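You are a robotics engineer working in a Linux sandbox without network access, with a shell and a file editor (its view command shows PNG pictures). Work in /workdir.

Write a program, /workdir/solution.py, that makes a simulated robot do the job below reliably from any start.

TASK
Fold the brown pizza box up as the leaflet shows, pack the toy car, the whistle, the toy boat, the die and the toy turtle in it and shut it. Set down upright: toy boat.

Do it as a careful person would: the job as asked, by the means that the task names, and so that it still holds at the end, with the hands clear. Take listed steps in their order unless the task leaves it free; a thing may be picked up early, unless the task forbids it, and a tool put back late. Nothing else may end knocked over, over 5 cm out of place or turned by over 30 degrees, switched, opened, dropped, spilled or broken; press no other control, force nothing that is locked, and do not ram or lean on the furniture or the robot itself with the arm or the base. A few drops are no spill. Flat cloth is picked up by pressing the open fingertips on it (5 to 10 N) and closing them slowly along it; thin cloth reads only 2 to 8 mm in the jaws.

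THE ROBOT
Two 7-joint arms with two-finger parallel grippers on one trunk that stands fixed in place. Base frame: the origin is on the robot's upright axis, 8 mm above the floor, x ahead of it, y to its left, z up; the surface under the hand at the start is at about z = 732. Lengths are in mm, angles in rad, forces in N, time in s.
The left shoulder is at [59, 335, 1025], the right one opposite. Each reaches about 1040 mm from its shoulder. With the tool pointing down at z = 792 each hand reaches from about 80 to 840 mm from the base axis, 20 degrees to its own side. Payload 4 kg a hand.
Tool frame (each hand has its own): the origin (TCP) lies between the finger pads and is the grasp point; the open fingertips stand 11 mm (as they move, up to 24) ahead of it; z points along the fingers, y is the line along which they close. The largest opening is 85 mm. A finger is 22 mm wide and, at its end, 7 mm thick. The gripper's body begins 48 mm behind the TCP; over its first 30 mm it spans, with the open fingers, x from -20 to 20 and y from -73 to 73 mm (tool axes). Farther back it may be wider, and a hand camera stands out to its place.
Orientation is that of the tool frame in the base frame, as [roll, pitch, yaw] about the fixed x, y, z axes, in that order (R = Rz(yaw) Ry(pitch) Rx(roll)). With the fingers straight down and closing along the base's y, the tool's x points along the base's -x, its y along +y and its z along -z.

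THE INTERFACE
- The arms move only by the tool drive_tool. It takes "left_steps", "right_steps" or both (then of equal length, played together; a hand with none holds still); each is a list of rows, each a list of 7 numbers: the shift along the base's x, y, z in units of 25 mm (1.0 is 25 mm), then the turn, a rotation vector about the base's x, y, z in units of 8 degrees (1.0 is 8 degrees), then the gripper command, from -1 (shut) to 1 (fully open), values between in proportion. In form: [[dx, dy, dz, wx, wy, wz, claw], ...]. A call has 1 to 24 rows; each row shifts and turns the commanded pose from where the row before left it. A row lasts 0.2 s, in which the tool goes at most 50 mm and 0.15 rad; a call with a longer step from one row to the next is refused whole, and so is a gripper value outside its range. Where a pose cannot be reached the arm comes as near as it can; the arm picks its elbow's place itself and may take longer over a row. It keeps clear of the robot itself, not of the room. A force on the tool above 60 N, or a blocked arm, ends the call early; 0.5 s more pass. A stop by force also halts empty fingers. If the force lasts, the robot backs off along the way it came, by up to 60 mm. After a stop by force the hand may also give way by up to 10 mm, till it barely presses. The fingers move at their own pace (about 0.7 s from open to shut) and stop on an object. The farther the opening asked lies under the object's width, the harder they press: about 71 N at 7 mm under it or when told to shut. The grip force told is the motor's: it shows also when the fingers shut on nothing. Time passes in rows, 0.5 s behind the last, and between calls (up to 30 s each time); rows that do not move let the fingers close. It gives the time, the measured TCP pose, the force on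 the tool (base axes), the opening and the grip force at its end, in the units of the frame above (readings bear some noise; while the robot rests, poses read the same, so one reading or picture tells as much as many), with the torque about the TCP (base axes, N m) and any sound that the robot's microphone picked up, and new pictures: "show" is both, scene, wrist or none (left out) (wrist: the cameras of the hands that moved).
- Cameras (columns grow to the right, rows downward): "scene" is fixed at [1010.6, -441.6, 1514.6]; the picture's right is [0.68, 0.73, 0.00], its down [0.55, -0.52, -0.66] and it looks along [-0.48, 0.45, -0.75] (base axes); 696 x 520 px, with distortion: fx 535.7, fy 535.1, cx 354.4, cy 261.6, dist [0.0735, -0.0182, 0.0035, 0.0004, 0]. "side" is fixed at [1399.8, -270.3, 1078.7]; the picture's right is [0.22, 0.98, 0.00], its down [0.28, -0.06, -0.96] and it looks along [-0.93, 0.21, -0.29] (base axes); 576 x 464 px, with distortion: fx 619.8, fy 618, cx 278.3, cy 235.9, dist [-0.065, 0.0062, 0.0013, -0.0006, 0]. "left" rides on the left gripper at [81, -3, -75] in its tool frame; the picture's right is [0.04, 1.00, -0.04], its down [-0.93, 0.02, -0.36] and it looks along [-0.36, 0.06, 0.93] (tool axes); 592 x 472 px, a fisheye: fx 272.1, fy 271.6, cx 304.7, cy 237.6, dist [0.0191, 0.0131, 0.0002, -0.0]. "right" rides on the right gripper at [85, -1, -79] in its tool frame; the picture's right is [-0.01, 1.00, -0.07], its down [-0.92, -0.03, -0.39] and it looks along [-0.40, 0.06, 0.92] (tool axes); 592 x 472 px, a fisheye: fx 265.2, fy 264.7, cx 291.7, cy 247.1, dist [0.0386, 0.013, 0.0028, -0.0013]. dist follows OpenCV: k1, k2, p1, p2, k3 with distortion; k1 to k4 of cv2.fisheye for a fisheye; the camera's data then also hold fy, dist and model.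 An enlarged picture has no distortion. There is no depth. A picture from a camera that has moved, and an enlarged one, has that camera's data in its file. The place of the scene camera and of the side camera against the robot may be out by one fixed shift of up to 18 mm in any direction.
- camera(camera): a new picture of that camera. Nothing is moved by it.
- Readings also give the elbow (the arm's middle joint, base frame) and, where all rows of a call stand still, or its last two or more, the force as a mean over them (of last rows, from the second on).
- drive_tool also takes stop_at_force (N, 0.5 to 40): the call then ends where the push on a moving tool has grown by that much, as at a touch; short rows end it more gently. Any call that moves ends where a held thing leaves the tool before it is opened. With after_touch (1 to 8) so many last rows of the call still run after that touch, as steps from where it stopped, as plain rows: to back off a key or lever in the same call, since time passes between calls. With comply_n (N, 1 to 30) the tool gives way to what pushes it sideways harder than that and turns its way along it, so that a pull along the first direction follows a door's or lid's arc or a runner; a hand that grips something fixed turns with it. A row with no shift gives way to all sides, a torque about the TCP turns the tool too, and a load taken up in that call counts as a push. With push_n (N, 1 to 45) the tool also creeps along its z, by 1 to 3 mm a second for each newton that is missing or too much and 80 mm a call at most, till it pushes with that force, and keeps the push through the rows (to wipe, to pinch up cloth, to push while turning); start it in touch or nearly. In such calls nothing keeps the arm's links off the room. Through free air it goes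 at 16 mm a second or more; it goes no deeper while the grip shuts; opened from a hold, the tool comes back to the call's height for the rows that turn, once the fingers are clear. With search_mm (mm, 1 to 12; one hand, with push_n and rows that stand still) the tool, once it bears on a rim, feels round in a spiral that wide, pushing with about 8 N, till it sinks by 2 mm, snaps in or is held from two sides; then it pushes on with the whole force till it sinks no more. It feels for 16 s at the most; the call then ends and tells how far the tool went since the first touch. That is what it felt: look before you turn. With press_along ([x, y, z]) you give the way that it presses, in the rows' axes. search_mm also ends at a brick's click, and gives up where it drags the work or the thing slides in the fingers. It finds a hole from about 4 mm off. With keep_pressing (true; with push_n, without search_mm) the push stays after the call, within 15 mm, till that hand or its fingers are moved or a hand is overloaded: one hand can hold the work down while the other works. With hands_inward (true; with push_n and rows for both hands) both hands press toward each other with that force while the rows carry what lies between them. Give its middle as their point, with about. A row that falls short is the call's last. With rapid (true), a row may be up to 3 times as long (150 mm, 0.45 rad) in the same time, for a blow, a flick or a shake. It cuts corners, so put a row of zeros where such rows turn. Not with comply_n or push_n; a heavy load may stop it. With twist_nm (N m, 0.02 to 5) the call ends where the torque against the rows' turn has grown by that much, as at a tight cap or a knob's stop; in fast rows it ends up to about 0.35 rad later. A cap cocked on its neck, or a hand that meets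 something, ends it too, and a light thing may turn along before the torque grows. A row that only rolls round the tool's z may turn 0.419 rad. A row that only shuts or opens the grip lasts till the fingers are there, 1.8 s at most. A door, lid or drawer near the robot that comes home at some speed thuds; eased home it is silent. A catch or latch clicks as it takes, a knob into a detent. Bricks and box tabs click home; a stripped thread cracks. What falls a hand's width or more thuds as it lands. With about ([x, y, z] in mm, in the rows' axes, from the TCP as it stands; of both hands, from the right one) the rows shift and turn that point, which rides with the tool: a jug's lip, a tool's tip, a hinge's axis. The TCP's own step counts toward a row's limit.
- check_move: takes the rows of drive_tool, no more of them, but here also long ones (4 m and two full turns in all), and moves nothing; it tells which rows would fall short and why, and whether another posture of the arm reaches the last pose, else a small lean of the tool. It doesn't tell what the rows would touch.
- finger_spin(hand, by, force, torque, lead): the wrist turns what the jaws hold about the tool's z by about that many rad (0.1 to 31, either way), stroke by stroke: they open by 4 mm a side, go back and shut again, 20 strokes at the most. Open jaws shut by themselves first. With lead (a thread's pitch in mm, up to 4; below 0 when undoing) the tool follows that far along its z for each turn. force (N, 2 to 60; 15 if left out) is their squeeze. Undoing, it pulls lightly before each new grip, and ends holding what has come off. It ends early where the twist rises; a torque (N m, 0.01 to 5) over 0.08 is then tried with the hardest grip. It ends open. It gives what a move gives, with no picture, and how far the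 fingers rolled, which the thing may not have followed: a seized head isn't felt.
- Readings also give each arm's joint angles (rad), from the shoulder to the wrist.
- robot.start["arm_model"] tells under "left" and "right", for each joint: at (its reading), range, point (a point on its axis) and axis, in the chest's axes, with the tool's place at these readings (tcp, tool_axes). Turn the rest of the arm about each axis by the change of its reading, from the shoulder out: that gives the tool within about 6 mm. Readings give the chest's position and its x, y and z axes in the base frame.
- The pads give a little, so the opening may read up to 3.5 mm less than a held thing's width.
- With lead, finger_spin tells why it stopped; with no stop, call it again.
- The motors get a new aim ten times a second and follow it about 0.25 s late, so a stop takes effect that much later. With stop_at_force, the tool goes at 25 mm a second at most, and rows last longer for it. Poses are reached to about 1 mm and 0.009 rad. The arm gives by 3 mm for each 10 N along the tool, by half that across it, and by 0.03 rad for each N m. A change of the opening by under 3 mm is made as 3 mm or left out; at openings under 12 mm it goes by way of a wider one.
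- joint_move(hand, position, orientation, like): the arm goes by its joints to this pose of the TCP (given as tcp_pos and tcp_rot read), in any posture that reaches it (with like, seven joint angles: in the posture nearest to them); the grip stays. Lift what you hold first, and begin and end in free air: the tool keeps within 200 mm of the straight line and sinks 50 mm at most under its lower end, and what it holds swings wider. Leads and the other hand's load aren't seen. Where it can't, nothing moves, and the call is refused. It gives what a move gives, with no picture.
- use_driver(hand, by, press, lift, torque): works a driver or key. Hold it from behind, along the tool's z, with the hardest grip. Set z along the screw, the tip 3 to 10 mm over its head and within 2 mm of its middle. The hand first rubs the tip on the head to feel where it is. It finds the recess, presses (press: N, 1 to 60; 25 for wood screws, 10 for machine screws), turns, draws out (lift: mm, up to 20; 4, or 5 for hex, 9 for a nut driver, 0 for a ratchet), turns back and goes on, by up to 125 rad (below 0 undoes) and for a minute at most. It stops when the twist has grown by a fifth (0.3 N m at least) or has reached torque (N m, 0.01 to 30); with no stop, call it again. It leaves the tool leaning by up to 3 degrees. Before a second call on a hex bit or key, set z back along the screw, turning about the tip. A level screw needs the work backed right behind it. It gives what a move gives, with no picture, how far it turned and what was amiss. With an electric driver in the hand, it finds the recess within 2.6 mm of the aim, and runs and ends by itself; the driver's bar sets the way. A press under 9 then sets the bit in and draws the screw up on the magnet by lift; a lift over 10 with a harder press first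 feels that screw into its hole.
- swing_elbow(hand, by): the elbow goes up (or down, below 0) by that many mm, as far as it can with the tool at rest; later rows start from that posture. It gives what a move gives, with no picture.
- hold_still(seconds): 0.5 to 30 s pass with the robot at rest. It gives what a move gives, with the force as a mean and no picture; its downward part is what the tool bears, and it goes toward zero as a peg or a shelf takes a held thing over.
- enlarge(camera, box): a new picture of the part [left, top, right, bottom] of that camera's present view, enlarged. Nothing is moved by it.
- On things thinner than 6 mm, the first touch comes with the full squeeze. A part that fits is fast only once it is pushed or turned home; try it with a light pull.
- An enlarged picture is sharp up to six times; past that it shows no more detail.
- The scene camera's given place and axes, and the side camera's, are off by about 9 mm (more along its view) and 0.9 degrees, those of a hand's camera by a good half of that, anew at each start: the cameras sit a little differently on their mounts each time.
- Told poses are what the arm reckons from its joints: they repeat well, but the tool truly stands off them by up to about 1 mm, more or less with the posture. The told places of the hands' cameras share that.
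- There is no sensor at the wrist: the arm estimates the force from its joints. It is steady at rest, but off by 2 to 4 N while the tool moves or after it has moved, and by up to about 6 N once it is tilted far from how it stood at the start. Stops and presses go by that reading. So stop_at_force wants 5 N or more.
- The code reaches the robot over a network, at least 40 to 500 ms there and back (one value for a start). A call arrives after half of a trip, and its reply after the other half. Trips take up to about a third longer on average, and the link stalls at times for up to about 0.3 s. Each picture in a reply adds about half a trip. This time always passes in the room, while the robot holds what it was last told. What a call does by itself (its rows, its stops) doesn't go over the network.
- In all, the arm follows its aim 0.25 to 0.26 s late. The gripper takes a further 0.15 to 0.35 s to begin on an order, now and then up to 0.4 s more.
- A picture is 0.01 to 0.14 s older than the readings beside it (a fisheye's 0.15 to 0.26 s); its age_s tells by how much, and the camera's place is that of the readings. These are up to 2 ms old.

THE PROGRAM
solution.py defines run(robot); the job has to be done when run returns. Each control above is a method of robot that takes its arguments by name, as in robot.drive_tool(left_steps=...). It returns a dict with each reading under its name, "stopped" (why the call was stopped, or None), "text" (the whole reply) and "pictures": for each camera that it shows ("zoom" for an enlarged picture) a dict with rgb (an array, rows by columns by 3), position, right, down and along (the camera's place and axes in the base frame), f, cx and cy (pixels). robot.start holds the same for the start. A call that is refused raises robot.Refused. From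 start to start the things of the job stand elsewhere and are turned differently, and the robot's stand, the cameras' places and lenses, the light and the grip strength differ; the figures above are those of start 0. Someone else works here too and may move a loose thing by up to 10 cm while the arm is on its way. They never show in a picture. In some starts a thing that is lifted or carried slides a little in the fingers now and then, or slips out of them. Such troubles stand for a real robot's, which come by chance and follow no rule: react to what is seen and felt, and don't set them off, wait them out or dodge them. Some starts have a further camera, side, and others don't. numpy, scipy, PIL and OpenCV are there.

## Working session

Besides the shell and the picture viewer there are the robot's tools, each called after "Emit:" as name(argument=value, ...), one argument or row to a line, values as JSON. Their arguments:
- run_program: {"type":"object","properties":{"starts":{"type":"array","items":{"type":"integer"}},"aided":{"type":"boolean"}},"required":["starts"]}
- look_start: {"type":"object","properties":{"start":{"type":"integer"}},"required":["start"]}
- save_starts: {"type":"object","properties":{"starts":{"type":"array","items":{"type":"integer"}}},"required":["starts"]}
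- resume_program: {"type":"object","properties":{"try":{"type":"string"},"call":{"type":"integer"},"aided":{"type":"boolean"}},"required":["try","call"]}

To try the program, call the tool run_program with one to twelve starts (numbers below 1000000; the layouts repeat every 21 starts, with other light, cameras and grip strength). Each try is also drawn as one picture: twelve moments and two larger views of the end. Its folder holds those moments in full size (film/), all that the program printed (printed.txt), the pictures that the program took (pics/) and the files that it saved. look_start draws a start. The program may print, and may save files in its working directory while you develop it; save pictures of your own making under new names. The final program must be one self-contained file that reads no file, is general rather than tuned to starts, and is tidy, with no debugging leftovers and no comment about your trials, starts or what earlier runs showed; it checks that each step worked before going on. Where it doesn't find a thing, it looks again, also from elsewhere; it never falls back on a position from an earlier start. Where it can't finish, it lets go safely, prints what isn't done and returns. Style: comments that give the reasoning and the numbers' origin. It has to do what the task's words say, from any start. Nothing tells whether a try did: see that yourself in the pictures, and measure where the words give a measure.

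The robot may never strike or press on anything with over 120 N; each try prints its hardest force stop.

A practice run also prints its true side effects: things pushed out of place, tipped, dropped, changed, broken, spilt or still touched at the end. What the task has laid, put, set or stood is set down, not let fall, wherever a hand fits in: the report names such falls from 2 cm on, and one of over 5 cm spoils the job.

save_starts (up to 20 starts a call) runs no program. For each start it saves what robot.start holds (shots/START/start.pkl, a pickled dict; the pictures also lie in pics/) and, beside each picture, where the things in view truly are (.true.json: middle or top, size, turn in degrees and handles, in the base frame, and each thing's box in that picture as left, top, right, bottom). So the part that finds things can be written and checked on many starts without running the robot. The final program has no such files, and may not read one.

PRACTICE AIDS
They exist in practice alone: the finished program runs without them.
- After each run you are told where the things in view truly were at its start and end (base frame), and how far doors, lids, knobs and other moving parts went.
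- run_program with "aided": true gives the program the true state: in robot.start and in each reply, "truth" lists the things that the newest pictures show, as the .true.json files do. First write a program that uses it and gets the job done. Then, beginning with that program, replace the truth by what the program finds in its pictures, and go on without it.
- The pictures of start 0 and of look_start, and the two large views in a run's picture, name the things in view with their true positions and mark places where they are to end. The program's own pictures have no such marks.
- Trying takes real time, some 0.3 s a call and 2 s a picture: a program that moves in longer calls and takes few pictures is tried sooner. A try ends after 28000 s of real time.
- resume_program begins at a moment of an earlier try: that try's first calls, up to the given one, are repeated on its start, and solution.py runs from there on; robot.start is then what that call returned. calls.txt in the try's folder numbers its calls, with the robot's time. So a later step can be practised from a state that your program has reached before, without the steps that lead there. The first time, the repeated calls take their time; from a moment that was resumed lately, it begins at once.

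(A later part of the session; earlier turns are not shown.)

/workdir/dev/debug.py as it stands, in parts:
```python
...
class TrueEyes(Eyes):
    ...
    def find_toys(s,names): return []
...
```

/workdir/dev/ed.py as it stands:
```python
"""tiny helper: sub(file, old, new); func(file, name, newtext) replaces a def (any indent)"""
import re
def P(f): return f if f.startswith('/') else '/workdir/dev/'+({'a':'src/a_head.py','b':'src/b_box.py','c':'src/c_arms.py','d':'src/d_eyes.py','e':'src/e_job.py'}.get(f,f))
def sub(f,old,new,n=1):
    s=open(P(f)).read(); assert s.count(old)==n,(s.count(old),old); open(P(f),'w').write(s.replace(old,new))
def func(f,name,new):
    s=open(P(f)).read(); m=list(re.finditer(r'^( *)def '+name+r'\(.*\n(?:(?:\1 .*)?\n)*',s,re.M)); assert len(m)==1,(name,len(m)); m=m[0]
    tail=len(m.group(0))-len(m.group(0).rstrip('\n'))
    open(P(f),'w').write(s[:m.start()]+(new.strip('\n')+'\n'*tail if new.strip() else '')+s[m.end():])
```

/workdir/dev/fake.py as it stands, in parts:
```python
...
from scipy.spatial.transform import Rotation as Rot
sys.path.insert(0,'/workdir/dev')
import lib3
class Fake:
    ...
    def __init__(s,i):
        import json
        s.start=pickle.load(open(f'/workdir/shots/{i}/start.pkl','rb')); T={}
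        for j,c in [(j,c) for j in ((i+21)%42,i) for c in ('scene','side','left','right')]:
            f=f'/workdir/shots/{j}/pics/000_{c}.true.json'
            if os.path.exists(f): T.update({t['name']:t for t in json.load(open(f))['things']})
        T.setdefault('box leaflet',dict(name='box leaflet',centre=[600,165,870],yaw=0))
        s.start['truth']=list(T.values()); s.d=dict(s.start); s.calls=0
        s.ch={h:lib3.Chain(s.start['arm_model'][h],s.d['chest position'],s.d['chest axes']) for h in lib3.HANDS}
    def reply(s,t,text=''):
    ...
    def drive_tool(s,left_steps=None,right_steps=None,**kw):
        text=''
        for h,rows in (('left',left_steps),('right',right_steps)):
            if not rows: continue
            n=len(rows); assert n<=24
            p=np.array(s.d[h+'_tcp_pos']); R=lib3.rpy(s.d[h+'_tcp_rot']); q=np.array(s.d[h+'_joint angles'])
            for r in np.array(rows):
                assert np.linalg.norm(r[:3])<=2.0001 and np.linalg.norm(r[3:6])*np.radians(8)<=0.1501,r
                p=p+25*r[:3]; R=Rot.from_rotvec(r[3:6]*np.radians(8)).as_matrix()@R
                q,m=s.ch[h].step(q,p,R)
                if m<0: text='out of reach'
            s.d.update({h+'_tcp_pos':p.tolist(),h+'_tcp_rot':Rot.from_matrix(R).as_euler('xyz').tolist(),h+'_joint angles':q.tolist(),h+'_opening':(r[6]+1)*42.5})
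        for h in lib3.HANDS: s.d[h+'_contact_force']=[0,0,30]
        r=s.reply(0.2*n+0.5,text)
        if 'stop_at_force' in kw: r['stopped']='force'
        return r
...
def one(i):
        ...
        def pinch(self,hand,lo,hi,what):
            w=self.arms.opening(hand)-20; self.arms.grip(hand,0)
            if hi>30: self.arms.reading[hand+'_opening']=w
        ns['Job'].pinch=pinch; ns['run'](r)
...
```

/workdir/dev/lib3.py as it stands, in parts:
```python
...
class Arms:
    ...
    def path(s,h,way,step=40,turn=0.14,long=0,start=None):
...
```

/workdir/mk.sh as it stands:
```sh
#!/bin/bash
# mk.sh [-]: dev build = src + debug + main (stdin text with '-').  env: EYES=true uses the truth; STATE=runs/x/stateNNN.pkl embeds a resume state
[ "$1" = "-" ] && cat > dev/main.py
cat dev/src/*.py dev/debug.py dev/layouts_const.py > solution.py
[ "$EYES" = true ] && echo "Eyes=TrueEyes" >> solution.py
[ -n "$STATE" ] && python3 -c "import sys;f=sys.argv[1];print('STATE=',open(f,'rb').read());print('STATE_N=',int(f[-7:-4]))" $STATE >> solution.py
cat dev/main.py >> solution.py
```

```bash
            return (abs(turn(Z, thing.yaw + spin - box.yaw)) @ thing.size)[:2] / 2

        others = [(box.local(other.foot)[:2], half_extent(other))''','''        others = [(box.local(other.foot)[:2], other.half_extent(box.yaw))''')
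sub('e',"half = half_extent(toy, spin)","half = toy.half_extent(box.yaw - spin)")
sub('b','''    def block(self):
        return self.foot''','''    def half_extent(self, yaw):
        """How far it reaches from its middle, along x and y of axes turned by the yaw."""
        return (abs(turn(Z, self.yaw - yaw)) @ self.size)[:2] / 2

    def shift_to(self, other):
        """How far off a finger aimed at this toy would meet the other. Its ends count alike."""
        alike = 4 if self.name == 'die' else 2
        return np.linalg.norm(other.foot - self.foot) + abs(wrapped(alike * (other.yaw - self.yaw))) / alike / 4

    def block(self):
        return self.foot''')
func('e','pack','''
    def pack(self, name):
        self.repeat(lambda: self.packed(name), self.pack_toy, name)
''')
sub('e',"    def shut_lid(self):","    def tuck_lid(self):")
sub('e',"""        self.park(hand)
        self.hold_front('left', 52, (40, 34), (1, -1))
""","""        self.bring_back()
        self.park(hand)
        self.hold_front('left', 52, (40, 34))
""")
s=open(P('e')).read()
a=s.index("        box.folds.update(back=88, lid=92, flap=86)")
s=s[:a]+'''        box.folds.update(back=88, lid=92, flap=86)
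        for hand in HANDS:
            self.park(hand)

    def is_shut(self):
        """A flap or wing that has missed its way lies on a wall, and so holds the lid up."""
        self.eyes.look({'back': self.box.folds['back'], 'lid': self.box.folds['lid']})
        return self.box.folds['back'] > 80 and self.box.folds['back'] + self.box.folds['lid'] > 175

    def shut(self):
        self.repeat(self.is_shut, self.tuck_lid)


def run(robot):
    job = Job(robot)
    steps = [('finding the box and the toys', job.find_work),
             ('folding the sides up', job.fold_sides),
             ('folding the ears in', job.fold_ears),
             ('locking the front wall', job.fold_front),
             ('folding back wall, flap and wings', job.fold_lid),
             *((f'packing the {name}', job.pack, name) for name in TOYS),
             ('shutting the lid', job.shut)]
    for number, (_, step, *how) in enumerate(steps):
        if number < FIRST: continue  #DEV
        try:
            step(*how)
        except job.troubles as trouble:
            print(f'Stopped, as {trouble}. Not done:', '; '.join(what for what, *_ in steps[number:]))
            with contextlib.suppress(*job.troubles):
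                job.clear_hands()
            return
'''
open(P('e'),'w').write(s)
sub('a',"import itertools","import contextlib\nimport itertools")

# ---- debug
s=open(P('debug.py')).read()
a=s.index("def zoom(E"); b=s.index("SNAP=()")
s=s[:a]+'''def zoom(E): return E.close_up(E.box(0,60,30),290)
def trace(e): return ' > '.join(f'{f.name}:{f.lineno}' for f in traceback.extract_tb(e.__traceback__) if f.name not in('prepare','start','play','repeat'))
FIRST=0; SEEN={}; PICS={}
_picture=Eyes.picture
def picture(s,camera,reply=None):
    reply=reply or s.robot.camera(camera=camera); SEEN.update(truth(reply)); p=dict(*reply['pictures'].values()); p['png']=cv2.imencode('.png',p.pop('rgb'))[1]; PICS[camera]=p
    return _picture(s,camera,reply)
Eyes.picture=picture
def watched(name,tag,report):
    f=getattr(Eyes,name)
    def g(s,*a):
        SEEN.clear(); PICS.clear(); before=s.box and dict(origin=s.box.origin.copy(),yaw=s.box.yaw,folds=dict(s.box.folds),toys={n:(t.foot,t.yaw) for n,t in s.toys.items()},mounts=dict(s.mounts),foot=s.leaflet_foot); r='FAILED'; t=time.process_time()
        try: r=f(s,*a); return r
        finally:
            if PICS: pickle.dump(dict(tag=tag,args=[list(x) if x is TOYS else x for x in a],pics=PICS,truth=SEEN,reading={k:v for k,v in s.arms.reading.items() if k not in('pictures','truth')},**(before or {})),open(f'look{s.robot.n:03d}.pkl','wb'))
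            log(tag.upper(),s.robot.n,'%.0fs'%s.arms.reading['clock'],'cpu%.0f'%(time.process_time()-t),report(s,r,*a) if s.box else '', r if isinstance(r,str) else '')
            if s.calibrated: save_state()
    setattr(Eyes,name,g)
def box_report(s,r,expect=()):
    B=s.box; o=f"{B.origin} {wrapped(B.yaw):.1f} ag{np.round(np.array(getattr(s,'scores',0))*100)}"; b=SEEN.get('brown pizza box'); T={k:SEEN[n]['now'] for n,k in TRUE.items() if n in SEEN}
    if b: o+=f" err{(B.origin-b['centre'])[:2]} {wrapped(B.yaw-b['yaw']):.1f}"
    if isinstance(expect,(dict,tuple)): o+=''.join(f" {short(k)}={B.folds[k]:.0f}"+(f"/{T[k]:.0f}" if k in T else '') for k in PANELS if k in expect or k=='back' and B.folds[k])
    return o
def toy_report(s,r,names=TOYS):
    o=''
    for n in names:
        if n in s.toys:
            t=s.toys[n]; o+=f" {n[-4:]}{t.foot[:2].round()} {t.yaw:.0f}"; m=90 if n=='die' else 180
            if n in SEEN: o+=f" err{(t.foot-SEEN[n]['centre'])[:2].round()} {(t.yaw-SEEN[n]['yaw']+m/2)%m-m/2:.0f} t{SEEN[n]['tilt']}"
    return o+(f' s{s.scores:.2f}' if np.ndim(s.scores)==0 else '')+(f' MISSING {r}' if r else '')
for _n,_t,_r in (('first_look','first',box_report),('keep_view','view',box_report),('calibrate','cal',lambda s,r,*a:box_report(s,r,0)+toy_report(s,0)),('look','look',box_report),('find_toys','toys',toy_report),('funnel','funnel',lambda s,r:r)): watched(_n,_t,_r)
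class TrueEyes(Eyes):
    """for the kinematic stand-in only"""
    def first_look(s):
        T=truth(s.robot.start); b=T['brown pizza box']; s.box=Box([*b['centre'][:2],b['foot_top_z'][0]],b['yaw'])
        key=min(LAYOUTS,key=lambda k:np.hypot(k[0]-b['centre'][0],k[1]-b['centre'][1])); L=dict(LAYOUTS[key]); L.update(T)
        l=L['box leaflet']; s.leaflet_foot=vec(*l['centre'][:2],s.box.origin[2])-96*turn(Z,l['yaw'])[:,1]; s.leaflet=leaflet_block(s.leaflet_foot,l['yaw'])
        for n in TOYS: s.toys[n]=Toy(n,vec(*L[n]['centre'][:2],s.box.origin[2]),L[n]['yaw'])
    def keep_view(s,hand): pass
    def calibrate(s,table=None): s.calibrated=bool(table)
    def look(s,expect={}): s.box.folds.update(expect)
    def find_toys(s,names): return []
    def funnel(s): return vec(0,0,24)
def save_state():
    E=JOB.eyes; d={k:v for k,v in vars(E).items() if k not in('robot','arms','box','toys','views','last','whole_scene')}; W=E.whole_scene
    pickle.dump(dict(eyes=d,scene=({k:v for k,v in W.data.items() if k!='rgb'},W.robot.shape),box=(E.box.origin,E.box.yaw,E.box.folds),toys={n:(t.foot,t.yaw) for n,t in E.toys.items()},told=JOB.arms.told,model=MODEL,holds=JOB.holds,place=JOB.place and JOB.place.origin,clicks=JOB.arms.clicks),open(f'state{JOB.arms.robot.n:03d}.pkl','wb'))
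'''+s[b:]
s=s.replace("""    J.arms.told=st['told'];""","""    J.eyes.whole_scene=Picture('scene',dict(st['scene'][0],rgb=np.zeros((*st['scene'][1],3),np.uint8)),J.arms,J.eyes.mounts); J.holds=st['holds']; J.arms.clicks=st['clicks']
    if st['place'] is not None: J.place=Box(st['place'],90)
    J.arms.told=st['told'];""")
s=s.replace("main=run\n","""main=_run=run
def go_on(J,first):
    global FIRST,Job; FIRST=first; cls=Job; cls.__new__=lambda *a:J; cls.__init__=lambda *a:None; _run(J.arms.robot)
""")
s=s.replace("('start','<','attempt')","('start','<','repeat','approach','done')").replace("and not f.f_code","and f.f_code.co_name!='fold' and not f.f_code")
open(P('debug.py'),'w').write(s)
sub('fake.py',"""    L=[l.strip() for l in open('log.txt') if 'plan' in l]""","""    L=[l.strip() for l in open('log.txt') if ' plan' in l]; err+=''.join(['\\n    '+l.strip() for l in open('log.txt') if l.strip().startswith(('RETRY','why'))][:4])""")
sub('fake.py',"""+''.join('\\n    '+l.strip() for l in open('log.txt').readlines()[-3:] if l.strip().startswith('why'))""","")
EOF
python3 /tmp/e1.py && cd .. && EYES=true ./mk.sh && export OMP_NUM_THREADS=1 && time python3 dev/fake.py
```

```text
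0 390s 190 calls cpu 0 ok
    RETRY roll_front () it did not come out right
    RETRY roll_front () it did not come out right
    RETRY roll_front () it did not come out right
    RETRY roll_front () it did not come out right | 
1 395s 192 calls cpu 0 ok
    RETRY roll_front () it did not come out right
    RETRY roll_front () it did not come out right
    RETRY roll_front () it did not come out right
    RETRY roll_front () it did not come out right | 
2 438s 202 calls cpu 1 ok
    RETRY roll_front () it did not come out right
    RETRY roll_front () it did not come out right
    RETRY roll_front () it did not come out right
    RETRY roll_front () it did not come out right | 
3 393s 191 calls cpu 0 ok
    RETRY roll_front () it did not come out right
    RETRY roll_front () it did not come out right
    RETRY roll_front () it did not come out right
    RETRY roll_front () it did not come out right | 
4 387s 191 calls cpu 0 ok
    RETRY roll_front () it did not come out right
    RETRY roll_front () it did not come out right
    RETRY roll_front () it did not come out right
    RETRY roll_front () it did not come out right | 
5 396s 193 calls cpu 0 ok
    RETRY roll_front () it did not come out right
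    RETRY roll_front () it did not come out right
    RETRY roll_front () it did not come out right
    RETRY roll_front () it did not come out right | 
6 392s 192 calls cpu 0 ok
    RETRY roll_front () it did not come out right
    RETRY roll_front () it did not come out right
    RETRY roll_front () it did not come out right
    RETRY roll_front () it did not come out right | 
7 460s 207 calls cpu 1 ok
    RETRY roll_front () it did not come out right
    RETRY roll_front () it did not come out right
    RETRY roll_front () it did not come out right
    RETRY roll_front () it did not come out right | 
8 450s 207 calls cpu 1 ok
    RETRY roll_front () it did not come out right
    RETRY roll_front () it did not come out right
    RETRY roll_front () it did not come out right
    RETRY roll_front () it did not come out right | 
9 388s 190 calls cpu 0 ok
    RETRY roll_front () it did not come out right
    RETRY roll_front () it did not come out right
    RETRY roll_front () it did not come out right
    RETRY roll_front () it did not come out right | 
10 454s 208 calls cpu 1 ok
    RETRY roll_front () it did not come out right
    RETRY roll_front () it did not come out right
    RETRY roll_front () it did not come out right
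    RETRY roll_front () it did not come out right | 
11 444s 200 calls cpu 1 ok
    RETRY roll_front () it did not come out right
    RETRY roll_front () it did not come out right
    RETRY roll_front () it did not come out right
    RETRY roll_front () it did not come out right | 
12 462s 211 calls cpu 2 ok
    RETRY roll_front () it did not come out right
    RETRY roll_front () it did not come out right
    RETRY roll_front () it did not come out right
    RETRY roll_front () it did not come out right | 
13 388s 192 calls cpu 0 ok
    RETRY roll_front () it did not come out right
    RETRY roll_front () it did not come out right
    RETRY roll_front () it did not come out right
    RETRY roll_front () it did not come out right | 
14 409s 197 calls cpu 1 ok
    RETRY roll_front () it did not come out right
    RETRY roll_front () it did not come out right
    RETRY roll_front () it did not come out right
    RETRY roll_front () it did not come out right | 
15 391s 190 calls cpu 0 ok
    RETRY roll_front () it did not come out right
    RETRY roll_front () it did not come out right
    RETRY roll_front () it did not come out right
    RETRY roll_front () it did not come out right | 
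16 387s 193 calls cpu 0 ok
    RETRY roll_front () it did not come out right
    RETRY roll_front () it did not come out right
    RETRY roll_front () it did not come out right
    RETRY roll_front () it did not come out right | 
17 390s 190 calls cpu 1 ok
    RETRY roll_front () it did not come out right
    RETRY roll_front () it did not come out right
    RETRY roll_front () it did not come out right
    RETRY roll_front () it did not come out right | 
18 392s 192 calls cpu 0 ok
    RETRY roll_front () it did not come out right
    RETRY roll_front () it did not come out right
    RETRY roll_front () it did not come out right
    RETRY roll_front () it did not come out right | 
19 405s 197 calls cpu 0 ok
    RETRY roll_front () it did not come out right
    RETRY roll_front () it did not come out right
    RETRY roll_front () it did not come out right
    RETRY roll_front () it did not come out right | 
20 451s 206 calls cpu 1 ok
    RETRY roll_front () it did not come out right
    RETRY roll_front () it did not come out right
    RETRY roll_front () it did not come out right
    RETRY roll_front () it did not come out right | 
Stopped, as it did not come out right. Not done: locking the front wall; folding back wall, flap and wings; packing the toy car; packing the whistle; packing the toy boat; packing the die; packing the toy turtle; shutting the lid
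Stopped, as it did not come out right. Not done: locking the front wall; folding back wall, flap and wings; packing the toy car; packing the whistle; packing the toy boat; packing the die; packing the toy turtle; shutting the lid
Stopped, as it did not come out right. Not done: locking the front wall; folding back wall, flap and wings; packing the toy car; packing the whistle; packing the toy boat; packing the die; packing the toy turtle; shutting the lid
Stopped, as it did not come out right. Not done: locking the front wall; folding back wall, flap and wings; packing the toy car; packing the whistle; packing the toy boat; packing the die; packing the toy turtle; shutting the lid
Stopped, as it did not come out right. Not done: locking the front wall; folding back wall, flap and wings; packing the toy car; packing the whistle; packing the toy boat; packing the die; packing the toy turtle; shutting the lid
Stopped, as it did not come out right. Not done: locking the front wall; folding back wall, flap and wings; packing the toy car; packing the whistle; packing the toy boat; packing the die; packing the toy turtle; shutting the lid
Stopped, as it did not come out right. Not done: locking the front wall; folding back wall, flap and wings; packing the toy car; packing the whistle; packing the toy boat; packing the die; packing the toy turtle; shutting the lid
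Stopped, as it did not come out right. Not done: locking the front wall; folding back wall, flap and wings; packing the toy car; packing the whistle; packing the toy boat; packing the die; packing the toy turtle; shutting the lid
Stopped, as it did not come out right. Not done: locking the front wall; folding back wall, flap and wings; packing the toy car; packing the whistle; packing the toy boat; packing the die; packing the toy turtle; shutting the lid
Stopped, as it did not come out right. Not done: locking the front wall; folding back wall, flap and wings; packing the toy car; packing the whistle; packing the toy boat; packing the die; packing the toy turtle; shutting the lid
Stopped, as it did not come out right. Not done: locking the front wall; folding back wall, flap and wings; packing the toy car; packing the whistle; packing the toy boat; packing the die; packing the toy turtle; shutting the lid
Stopped, as it did not come out right. Not done: locking the front wall; folding back wall, flap and wings; packing the toy car; packing the whistle; packing the toy boat; packing the die; packing the toy turtle; shutting the lid
Stopped, as it did not come out right. Not done: locking the front wall; folding back wall, flap and wings; packing the toy car; packing the whistle; packing the toy boat; packing the die; packing the toy turtle; shutting the lid
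Stopped, as it did not come out right. Not done: locking the front wall; folding back wall, flap and wings; packing the toy car; packing the whistle; packing the toy boat; packing the die; packing the toy turtle; shutting the lid
Stopped, as it did not come out right. Not done: locking the front wall; folding back wall, flap and wings; packing the toy car; packing the whistle; packing the toy boat; packing the die; packing the toy turtle; shutting the lid
Stopped, as it did not come out right. Not done: locking the front wall; folding back wall, flap and wings; packing the toy car; packing the whistle; packing the toy boat; packing the die; packing the toy turtle; shutting the lid
Stopped, as it did not come out right. Not done: locking the front wall; folding back wall, flap and wings; packing the toy car; packing the whistle; packing the toy boat; packing the die; packing the toy turtle; shutting the lid
Stopped, as it did not come out right. Not done: locking the front wall; folding back wall, flap and wings; packing the toy car; packing the whistle; packing the toy boat; packing the die; packing the toy turtle; shutting the lid
Stopped, as it did not come out right. Not done: locking the front wall; folding back wall, flap and wings; packing the toy car; packing the whistle; packing the toy boat; packing the die; packing the toy turtle; shutting the lid
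Stopped, as it did not come out right. Not done: locking the front wall; folding back wall, flap and wings; packing the toy car; packing the whistle; packing the toy boat; packing the die; packing the toy turtle; shutting the lid
Stopped, as it did not come out right. Not done: locking the front wall; folding back wall, flap and wings; packing the toy car; packing the whistle; packing the toy boat; packing the die; packing the toy turtle; shutting the lid
real	0m25.990s
user	0m48.896s
sys	0m0.156s
```

```bash
cd /workdir && python3 - <<'EOF'
import sys; sys.path.insert(0,'/workdir/dev')
from ed import *
sub('fake.py',"            if hi>30:","            self.arms.clicks+=2\n            if hi>30:")
sub('fake.py',"ns={};","ns={'print':lambda *a:open('log.txt','a').write('why STOPPED\\n')};")
sub('fake.py',"if l.strip().startswith(('RETRY','why'))][:4])","if l.strip().startswith(('RETRY','why'))][-4:])")
EOF
EYES=true ./mk.sh && export OMP_NUM_THREADS=1 && time python3 dev/fake.py | cut -c1-230; ./mk.sh
```

```text
0 423s 160 calls cpu 2 KeyError('toy car') pack:1828 > repeat:1156 > <lambda>:1828 > packed:1822
    RETRY pack_toy ('toy car',) the toy car has slipped out pack_toy:1807 | 
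1 416s 160 calls cpu 2 KeyError('toy car') pack:1828 > repeat:1156 > <lambda>:1828 > packed:1822
    RETRY pack_toy ('toy car',) the toy car has slipped out pack_toy:1807 | 
2 422s 166 calls cpu 3 KeyError('toy car') pack:1828 > repeat:1156 > <lambda>:1828 > packed:1822
    RETRY pack_toy ('toy car',) the toy car has slipped out pack_toy:1807 | 
3 423s 160 calls cpu 2 KeyError('toy car') pack:1828 > repeat:1156 > <lambda>:1828 > packed:1822
    RETRY pack_toy ('toy car',) the toy car has slipped out pack_toy:1807 | 
4 418s 161 calls cpu 2 KeyError('toy car') pack:1828 > repeat:1156 > <lambda>:1828 > packed:1822
    RETRY pack_toy ('toy car',) the toy car has slipped out pack_toy:1807 | 
5 432s 163 calls cpu 2 KeyError('toy car') pack:1828 > repeat:1156 > <lambda>:1828 > packed:1822
    RETRY pack_toy ('toy car',) the toy car has slipped out pack_toy:1807 | 
6 416s 161 calls cpu 2 KeyError('toy car') pack:1828 > repeat:1156 > <lambda>:1828 > packed:1822
    RETRY pack_toy ('toy car',) the toy car has slipped out pack_toy:1807 | 
7 439s 168 calls cpu 2 KeyError('toy car') pack:1828 > repeat:1156 > <lambda>:1828 > packed:1822
    RETRY pack_toy ('toy car',) the toy car has slipped out pack_toy:1807 | 
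8 430s 167 calls cpu 2 KeyError('toy car') pack:1828 > repeat:1156 > <lambda>:1828 > packed:1822
    RETRY pack_toy ('toy car',) the toy car has slipped out pack_toy:1807 | pack_toy<pack right 8
9 416s 159 calls cpu 2 KeyError('toy car') pack:1828 > repeat:1156 > <lambda>:1828 > packed:1822
    RETRY pack_toy ('toy car',) the toy car has slipped out pack_toy:1807 | 
10 439s 173 calls cpu 3 KeyError('toy car') pack:1828 > repeat:1156 > <lambda>:1828 > packed:1822
    RETRY pack_toy ('toy car',) the toy car has slipped out pack_toy:1807 | 
11 420s 164 calls cpu 2 KeyError('toy car') pack:1828 > repeat:1156 > <lambda>:1828 > packed:1822
    RETRY pack_toy ('toy car',) the toy car has slipped out pack_toy:1807 | 
12 429s 169 calls cpu 2 KeyError('toy car') pack:1828 > repeat:1156 > <lambda>:1828 > packed:1822
    RETRY pack_toy ('toy car',) the toy car has slipped out pack_toy:1807 | 
13 424s 162 calls cpu 2 KeyError('toy car') pack:1828 > repeat:1156 > <lambda>:1828 > packed:1822
    RETRY pack_toy ('toy car',) the toy car has slipped out pack_toy:1807 | 
14 438s 166 calls cpu 3 KeyError('toy car') pack:1828 > repeat:1156 > <lambda>:1828 > packed:1822
    RETRY pack_toy ('toy car',) the toy car has slipped out pack_toy:1807 | 
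15 413s 160 calls cpu 2 KeyError('toy car') pack:1828 > repeat:1156 > <lambda>:1828 > packed:1822
    RETRY pack_toy ('toy car',) the toy car has slipped out pack_toy:1807 | 
16 421s 163 calls cpu 1 KeyError('toy car') pack:1828 > repeat:1156 > <lambda>:1828 > packed:1822
    RETRY pack_toy ('toy car',) the toy car has slipped out pack_toy:1807 | 
17 421s 163 calls cpu 2 KeyError('toy car') pack:1828 > repeat:1156 > <lambda>:1828 > packed:1822
    RETRY pack_toy ('toy car',) the toy car has slipped out pack_toy:1807 | 
18 409s 157 calls cpu 1 KeyError('toy car') pack:1828 > repeat:1156 > <lambda>:1828 > packed:1822
    RETRY pack_toy ('toy car',) the toy car has slipped out pack_toy:1807 | 
19 428s 166 calls cpu 2 KeyError('toy car') pack:1828 > repeat:1156 > <lambda>:1828 > packed:1822
    why 0 work far=17@0 /12 travel ball2=-26@3 fing=0@0 far=17@20 /21 arm j6=16@32 elb=18@27 /33
    why 0 work far=17@0 /12 travel ball2=-28@5 fing=0@3 ball7=15@10 /30 arm j7=-30@14 /42
    RETRY pack_toy ('toy car',) the right hand has no clear way pack_toy:1804 > approach:1087 > <lambda>:1804 | FAILED pack_toy<pack right the
20 425s 168 calls cpu 2 KeyError('toy car') pack:1828 > repeat:1156 > <lambda>:1828 > packed:1822
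    RETRY pack_toy ('toy car',) the toy car has slipped out pack_toy:1807 | 
real	0m35.892s
user	1m9.692s
sys	0m0.187s
```

```bash
cd /workdir && python3 - <<'EOF'
import sys; sys.path.insert(0,'/workdir/dev')
from ed import *
sub('fake.py',"self.arms.reading[hand+'_opening']=w","self.arms.reading[hand+'_opening']=r.held=w")
sub('fake.py',"h+'_opening':(r[6]+1)*42.5})","h+'_opening':(r[6]+1)*42.5 or s.held})\n            if r[6]>-1: s.held=0")
sub('fake.py',"s.calls=0\n","s.calls=0; s.held=0\n")
sub('debug.py',"def find_toys(s,names): return []","def find_toys(s,names): return [n for n in names if n not in s.toys]")
sub('fake.py',"][-4:])","][:3])")
EOF
EYES=true ./mk.sh && export OMP_NUM_THREADS=1 && time python3 dev/fake.py | cut -c1-200; ./mk.sh
```

```text
0 561s 228 calls cpu 4 ok | 
1 560s 234 calls cpu 3 ok | 
2 577s 234 calls cpu 4 ok | 
3 557s 224 calls cpu 3 ok | 
4 553s 225 calls cpu 3 ok | 
5 563s 231 calls cpu 4 ok | 
6 566s 229 calls cpu 3 ok | 
7 568s 234 calls cpu 3 ok | 
8 587s 238 calls cpu 3 ok | pack_toy<pack right 8
9 565s 227 calls cpu 3 ok | 
10 548s 239 calls cpu 4 ok
    why 0 work fing=8@6 /12 travel  /32 arm j6=4@32 elb=19@37 /44
    why 1 work  /12 travel  /32 arm j6=3@31 elb=18@37 /44
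    RETRY pack_toy ('toy turtle',) the right hand has no clear way pack_toy:1804 > approach:1087 > <lambda>:1804 | take_toy<pack_toy right 5; FAILED pack_toy<pack right the
11 570s 237 calls cpu 4 ok | 
12 588s 239 calls cpu 4 ok | 
13 556s 226 calls cpu 4 ok | 
14 582s 232 calls cpu 5 ok | 
15 556s 225 calls cpu 4 ok | 
16 553s 226 calls cpu 2 ok | 
17 470s 197 calls cpu 2 ok
    RETRY pack_toy ('die',) the right hand has no clear way pack_toy:1802 > take_toy:1788
    RETRY pack_toy ('die',) the right hand has no clear way pack_toy:1802 > take_toy:1788
    RETRY pack_toy ('die',) the right hand has no clear way pack_toy:1802 > take_toy:1788 | FAILED take_toy<pack_toy right the; FAILED take_toy<pack_toy right the; FAILED take_toy<pack_toy right the; 
18 568s 226 calls cpu 3 ok | 
19 469s 190 calls cpu 2 ok
    why 0 work far=17@0 /12 travel ball2=-26@3 fing=0@0 far=17@20 /21 arm j6=16@32 elb=18@27 /33
    why 0 work far=17@0 /12 travel ball2=-28@5 fing=0@3 ball7=15@10 /30 arm j7=-30@14 /42
    RETRY pack_toy ('toy car',) the right hand has no clear way pack_toy:1804 > approach:1087 > <lambda>:1804 | FAILED pack_toy<pack right the
20 566s 234 calls cpu 3 ok | 
real	0m52.715s
user	1m40.778s
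sys	0m0.194s
```

Emit:
run_program(
  starts=[12],
  aided=true,
)

```text
start 12: the program ran to its end; ended at 968 s after 535 calls; force stops 1, the hardest at 62 N; side effects: none; picture: runs/036_start12/film.png
truly, at the start (base frame, mm): brown pizza box middle [614.0, -146.0, 744.0], turned 131.0 degrees; toy car middle [422.0, -25.0, 753.0], turned 60.0 degrees; brown pizza box inside top [612.0, -147.0, 745.0], turned 131.0 degrees; whistle middle [870.0, -20.0, 752.0], turned -91.0 degrees; toy boat middle [608.0, 47.0, 757.0], turned 179.0 degrees; die middle [930.0, 40.0, 754.0], turned -3.0 degrees; toy turtle middle [473.0, 30.0, 753.0], turned 27.0 degrees; brown pizza box left lid wing middle [522.0, -348.0, 744.0], turned to 0.0 degrees (shut 90.0, open 0.0); brown pizza box left back ear middle [604.0, -290.0, 744.0], turned to 0.0 degrees (shut 90.0, open 0.0); brown pizza box lid middle [463.0, -277.0, 744.0], turned to -0.0 degrees (shut 90.0, open 0.0); brown pizza box back wall middle [536.0, -213.0, 744.0], turned to -0.0 degrees (shut 90.0, open 0.0); brown pizza box left side middle [681.0, -224.0, 744.0], turned to 0.0 degrees (shut 90.0, open 0.0); brown pizza box lid flap middle [393.0, -337.0, 744.0], turned to 0.0 degrees (shut 90.0, open 0.0); brown pizza box right lid wing middle [400.0, -209.0, 744.0], turned to 0.0 degrees (shut 90.0, open 0.0); brown pizza box right back ear middle [470.0, -136.0, 744.0], turned to 0.0 degrees (shut 90.0, open 0.0); box leaflet middle [668.0, 208.0, 875.0], turned 2.0 degrees
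truly, at the end (base frame, mm): brown pizza box middle [611.0, -148.0, 744.0], turned 151.0 degrees; toy car middle [553.0, -143.0, 756.0], turned 71.0 degrees; brown pizza box inside top [610.0, -149.0, 745.0], turned 151.0 degrees; whistle middle [604.0, -112.0, 755.0], turned -24.0 degrees; toy boat middle [639.0, -185.0, 760.0], turned 68.0 degrees; die middle [601.0, -164.0, 757.0], turned -26.0 degrees; toy turtle middle [659.0, -144.0, 756.0], turned -29.0 degrees; brown pizza box lid flap middle [576.0, -212.0, 935.0], turned to 59.4 degrees (shut 90.0, open 0.0); brown pizza box lid middle [564.0, -233.0, 852.0], turned to 43.9 degrees (shut 90.0, open 0.0); brown pizza box left lid wing middle [641.0, -256.0, 853.0], turned to 86.0 degrees (shut 90.0, open 0.0); brown pizza box right lid wing middle [488.0, -183.0, 854.0], turned to 27.9 degrees (shut 90.0, open 0.0); brown pizza box back wall middle [566.0, -230.0, 760.0], turned to 53.1 degrees (shut 90.0, open 0.0); box leaflet middle [668.0, 208.0, 875.0], turned 2.0 degrees; brown pizza box left back ear middle [626.0, -246.0, 766.0], turned to 88.8 degrees (shut 90.0, open 0.0); brown pizza box right back ear middle [520.0, -187.0, 767.0], turned to 90.8 degrees (shut 90.0, open 0.0); folded orange t-shirt middle [506.0, 434.0, 773.0], turned 95.0 degrees
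truly, parts that move: brown pizza box left lid wing turns from 90 (shut) to 0 (open) degrees: 0 at the start, -0.4 to 156.7 on the way, 86 at the end; brown pizza box left back ear turns from 90 (shut) to 0 (open) degrees: 0 at the start, -21 to 159 on the way, 88.8 at the end; brown pizza box lid turns from 90 (shut) to 0 (open) degrees: -0 at the start, -4.4 to 77.6 on the way, 43.9 at the end; brown pizza box back wall turns from 90 (shut) to 0 (open) degrees: -0 at the start, -0.5 to 93.9 on the way, 53.1 at the end; brown pizza box left side turns from 90 (shut) to 0 (open) degrees: 0 at the start, 0 to 143.5 on the way, 84.2 at the end; brown pizza box lid flap turns from 90 (shut) to 0 (open) degrees: 0 at the start, -0.2 to 124.7 on the way, 59.4 at the end; brown pizza box right lid wing turns from 90 (shut) to 0 (open) degrees: 0 at the start, -1.8 to 139.8 on the way, 27.9 at the end; brown pizza box right back ear turns from 90 (shut) to 0 (open) degrees: 0 at the start, -19.5 to 158.7 on the way, 90.8 at the end
Stopped, as the box is not to be seen. Not done: shutting the lid
```

```bash
cd /workdir && grep -E "^[A-Z]|   !|why|FAILED|packed" runs/036_start12/log.txt | cut -c1-200
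```

```text
FIRST 4 0s cpu2 [ 613.9 -138.8  726.8] 130.9 ag0 err[-0.1  7.2] -0.1 
VIEW 10 17s cpu0 [ 613.3 -138.2  727.4] 130.9 ag0 err[-0.7  7.8] -0.1 
VIEW 14 29s cpu0 [ 619.4 -143.3  740.7] 131.6 ag0 err[5.4 2.7] 0.6 
VIEW 17 36s cpu0 [ 607.6 -146.5  740.7] 131.6 ag0 err[-6.4 -0.5] 0.6 
CAL 17 36s cpu5 [ 613.3 -145.3  740.2] 131.4 ag85.0  car[421. -27.] 48 stle[867. -17.] 268 boat[606.  46.] 176 die[928.  44.] 176 rtle[470.  29.] 28 s0.85 
   ! stopped in row 8 (right hand): the force on the tool changed by as much as was asked; the commanded pose now lies on the row's line, as far along as the tool got
VIEW 27 61s cpu0 [ 608.6 -147.8  741. ] 131.0 ag85.0 err[-5.4 -1.8] -0.0 
CAL 27 61s cpu2 [ 613.3 -145.3  741.7] 131.2 ag85.0  car[421. -27.] 48 stle[867. -17.] 268 boat[606.  46.] 184 die[928.  43.] 176 rtle[470.  29.] 28 s0.85 
TOYS 31 65s cpu1   car[421. -26.] 60 err[-1. -1.] 0 t0 stle[867. -17.] 268 err[-3.  3.] -1 t0 boat[606.  47.] 176 err[-2. -0.] -3 t0 die[927.  43.] 176 err[-3.  3.] -1 t0 rtle[470.  30.] 28 err[-3. -0
LOOK 37 72s cpu0 [ 613.5 -145.8  741.7] 131.2 ag[78.] err[-0.5  0.2] 0.2 
LOOK 43 78s cpu0 [ 613.7 -145.5  741.7] 131.2 ag[76.] err[-0.3  0.5] 0.2 
LOOK 55 108s cpu1 [ 613.9 -145.5  741.7] 131.3 ag[61.] err[-0.1  1.5] 0.3 s-=84/85 
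TOYS 59 112s cpu1   car[421. -26.] 60 err[-1. -1.] 0 t0 stle[867. -17.] 268 err[-3.  3.] -1 t0 boat[605.  48.] 176 err[-3.  1.] -3 t0 die[926.  43.] 0 err[-4.  3.] 3 t0 rtle[470.  29.] 24 err[-3. -1.]
LOOK 67 125s cpu0 [ 614.  -145.5  741.7] 131.2 ag[67.] err[0.  1.5] 0.2 
LOOK 78 141s cpu0 [ 589.2 -145.5  741.7] 107.4 ag[67.] err[0.2 1.5] 0.4 
LOOK 84 147s cpu0 [ 589.2 -145.5  741.7] 107.4 ag[66.] err[0.2 0.5] 0.4 
LOOK 96 178s cpu1 [ 589.8 -145.4  741.7] 107.6 ag[57.] err[0.8 1.6] 0.6 s+=86/85 
LOOK 104 187s cpu0 [ 589.7 -145.5  741.7] 107.6 ag[54.] err[0.7 1.5] 0.6 
LOOK 110 193s cpu1 [ 590.  -145.7  741.7] 107.7 ag[52.] err[0.  1.3] 0.7 
LOOK 118 208s cpu2 [ 589.8 -145.4  741.7] 107.7 ag[51.] err[-0.2  1.6] 0.7 be+=88/91 
LOOK 126 224s cpu1 [ 589.9 -145.2  741.7] 107.7 ag[56.] err[-0.1  1.8] 0.7 fe+=88/85 
LOOK 134 234s cpu0 [ 590.  -145.6  741.7] 107.7 ag[59.] err[0.  1.4] 0.7 
LOOK 140 240s cpu0 [ 590.1 -145.9  741.7] 107.7 ag[57.] err[0.1 1.1] 0.7 
LOOK 148 254s cpu1 [ 589.8 -145.8  741.7] 107.7 ag[58.] err[-0.2  1.2] 0.7 be-=88/91 
LOOK 156 268s cpu1 [ 590.1 -146.5  741.7] 107.7 ag[63.] err[0.1 0.5] 0.7 fe-=86/83 
LOOK 162 276s cpu1 [ 590.3 -146.6  741.7] 107.7 ag[63.] err[0.3 0.4] 0.7 s-=84/86 
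LOOK 171 295s cpu0 [ 590.3 -146.2  741.7] 107.8 ag[57.] err[0.3 0.8] 0.8 
LOOK 177 301s cpu1 [ 591.1 -145.8  741.7] 108.4 ag[59.] err[0.1 1.2] 0.4 s+=94/90 
LOOK 187 318s cpu1 [ 591.  -146.6  741.7] 107.6 ag[53.] err[1.  1.4] 0.6 fr=92/85 
   ! heard: click, click
LOOK 204 351s cpu1 [ 590.4 -146.6  741.7] 108.2 ag[52.] err[-0.6  0.4] 0.2 fr=92/89 
TOYS 210 363s cpu2   car[420. -27.] 52 err[-2. -2.] -8 t0 stle[868. -17.] 272 err[-2.  3.] 3 t0 boat[607.  48.] 176 err[-1.  1.] -3 t0 die[927.  43.] 176 err[-3.  3.] -1 t0 rtle[472.  30.] 24 err[-1. 
LOOK 215 369s cpu0 [ 590.1 -146.3  741.7] 108.2 ag[57.] err[-0.9  0.7] 0.2 
LOOK 232 414s cpu5 [ 576.5 -156.5  741.7] 91.1 ag[39.] err[-2.5  1.5] 1.1 ba=38 fl=66/71 
LOOK 245 447s cpu5 [ 573.6 -153.4  741.7] 90.3 ag[38.] err[-3.4  1.6] 1.3 ba=37 w+=66/56 
LOOK 255 480s cpu5 [ 575.8 -153.3  741.7] 91.3 ag[39.] err[-2.2  1.7] 1.3 ba=40 w+=84/82 
LOOK 260 493s cpu4 [ 575.4 -153.4  741.7] 91.0 ag[38.] err[-2.6  1.6] 1.0 ba=40 
LOOK 278 538s cpu4 [ 569.5 -157.6  741.7] 92.3 ag[36. 38.] err[-4.5  0.4] 1.3 ba=40 w-=58/59 
LOOK 288 571s cpu5 [ 569.6 -157.1  741.7] 92.4 ag[44.] err[-4.4  0.9] 1.4 ba=43 w-=88/92 
TOYS 294 582s cpu0   car[422. -24.] 56 err[0. 1.] -4 t0 s0.79 
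TOYS 300 592s cpu0   car[421. -26.] 60 err[-1. -1.] 0 t0 s0.83 
LOOK 308 605s cpu1 [ 573.8 -157.5  741.7] 91.3 ag[57.] err[-0.2  0.5] 0.3 ba=36/39 
LOOK 313 610s cpu1 [ 574.2 -157.6  741.7] 91.4 ag[58.] err[0.2 0.4] 0.4 ba=39/39 
LOOK 321 620s cpu1 [ 574.3 -157.7  741.7] 91.3 ag[59.] err[0.3 0.3] 0.3 ba=38/38 
TOYS 325 623s cpu0   car[ 524. -120.] 0 err[-2.  0.] -1 t0 s0.84 
   packed toy car [53.8 66.7] 
TOYS 329 626s cpu0  stle[868. -17.] 268 err[-2.  3.] -1 t0 s0.84 
TOYS 335 633s cpu0  stle[868. -18.] 268 err[-2.  2.] -1 t0 s0.79 
LOOK 343 644s cpu1 [ 574.8 -158.1  741.7] 91.3 ag[61.] err[ 0.8 -0.1] 0.3 ba=39 
LOOK 351 654s cpu1 [ 574.8 -158.1  741.7] 91.3 ag[59.] err[ 0.8 -0.1] 0.3 ba=43 
TOYS 355 658s cpu0  stle[ 614. -140.] 272 err[-1.  1.] -1 t0 s0.79 
   packed whistle [42.7 59.8] 
TOYS 359 661s cpu0  boat[607.  47.] 176 err[-1. -0.] -3 t0 s0.86 
TOYS 365 671s cpu0  boat[608.  48.] 176 err[0. 1.] -3 t0 s0.90 
LOOK 373 685s cpu1 [ 573.9 -157.9  741.7] 91.3 ag[52.] err[-0.1  0.1] 0.3 ba=39/38 
LOOK 381 695s cpu1 [ 574.  -157.9  741.7] 91.3 ag[53.] err[-0.   0.1] 0.3 ba=39/38 
TOYS 385 699s cpu0  boat[ 529. -201.] 0 err[-3. -1.] -1 t0 s0.87 
FUNNEL 389 702s cpu0 [-9.2  0.2 26. ] 
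   packed toy boat [54.7 63.4] [-9.2  0.2 26. ]
FUNNEL 393 705s cpu0 [-8.5 -0.2 26.5] 
TOYS 397 707s cpu0  die[927.  43.] 88 err[-3.  3.] 1 t0 s0.90 
TOYS 403 718s cpu0  die[928.  43.] 0 err[-2.  3.] 3 t0 s0.81 
LOOK 411 731s cpu3 [ 573.9 -157.8  741.7] 91.4 ag[51.] err[-0.1  0.2] 0.4 ba=38/38 
LOOK 419 743s cpu4 [ 573.8 -157.8  741.7] 91.4 ag[52.] err[-0.2  0.2] 0.4 ba=38/38 
TOYS 423 749s cpu0  die[ 563. -163.] 0 err[-0. -1.] -1 t0 s0.83 
   packed die [17.3 16.3] 
TOYS 427 752s cpu0  rtle[472.  29.] 28 err[-1. -1.] 1 t0 s0.89 
TOYS 435 772s cpu0  rtle[471.  30.] 28 err[-2. -0.] 1 t0 s0.86 
LOOK 443 784s cpu1 [ 574.1 -157.9  741.7] 91.4 ag[56.] err[0.1 0.1] 0.4 ba=38/38 
LOOK 451 794s cpu1 [ 574.  -157.8  741.7] 91.4 ag[56.] err[0.  0.2] 0.4 ba=38/38 
TOYS 455 798s cpu1  rtle[ 606. -199.] 272 err[-0.  2.] 2 t0 s0.82 
   packed toy turtle [64.1 53. ] 
LOOK 461 810s cpu1 [ 573.5 -158.   741.7] 91.2 ag[53.] err[-0.5 -0. ] 0.2 ba=38/38 
LOOK 467 817s cpu2 [ 570.8 -157.6  741.7] 91.5 ag[52.] err[-1.2  0.4] 0.5 ba=38/38 
   ! stopped in row 6 (right hand): the force on the tool passed its limit at 62 N (the readings are from after the stop); the commanded pose is now the measured one
RETRY tuck_lid () the right hand was stopped: stopped in row 6 (right hand): the force on the tool passed its limit at 62 N (the readings are from after the stop); the commanded pose is now the measur
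LOOK 483 857s cpu5 [ 594.4 -144.9  741.7] 95.7 ag[27. 51.] err[-0.6  2.1] -1.3 ba=45 li=18/22 
LOOK 489 869s cpu4 [ 592.3 -145.5  741.7] 96.6 ag[50.] err[-2.7  1.5] -0.4 ba=44/44 
LOOK 495 878s cpu3 [ 592.9 -145.3  741.7] 96.6 ag[48.] err[-2.1  0.7] 0.6 ba=49/44 
   ! stopped in row 4 (right hand): the held thing left the tool; the commanded pose is now the measured one
   ! stopped in row 16 (right hand): the held thing left the tool; the commanded pose is now the measured one
   ! stopped in row 3 (right hand): the held thing left the tool; the commanded pose is now the measured one
LOOK 521 946s cpu3 [ 592.9 -145.3  741.7] 96.6 ag[ 4. 28.] err[-18.1   2.7] -54.4 ba=88/53 li=92/44 FAILED
RETRY tuck_lid () the box is not to be seen is_shut:1901 > g:2018 > look:1002
LOOK 527 954s cpu3 [ 592.9 -145.3  741.7] 96.6 ag[ 4. 29.] err[-18.1   2.7] -54.4 ba=88/53 li=92/44 FAILED
RETRY tuck_lid () the box is not to be seen is_shut:1901 > g:2018 > look:1002
LOOK 533 962s cpu3 [ 592.9 -145.3  741.7] 96.6 ag[ 4. 29.] err[-18.1   2.7] -54.4 ba=88/53 li=92/44 FAILED
RETRY tuck_lid () the box is not to be seen is_shut:1901 > g:2018 > look:1002
```

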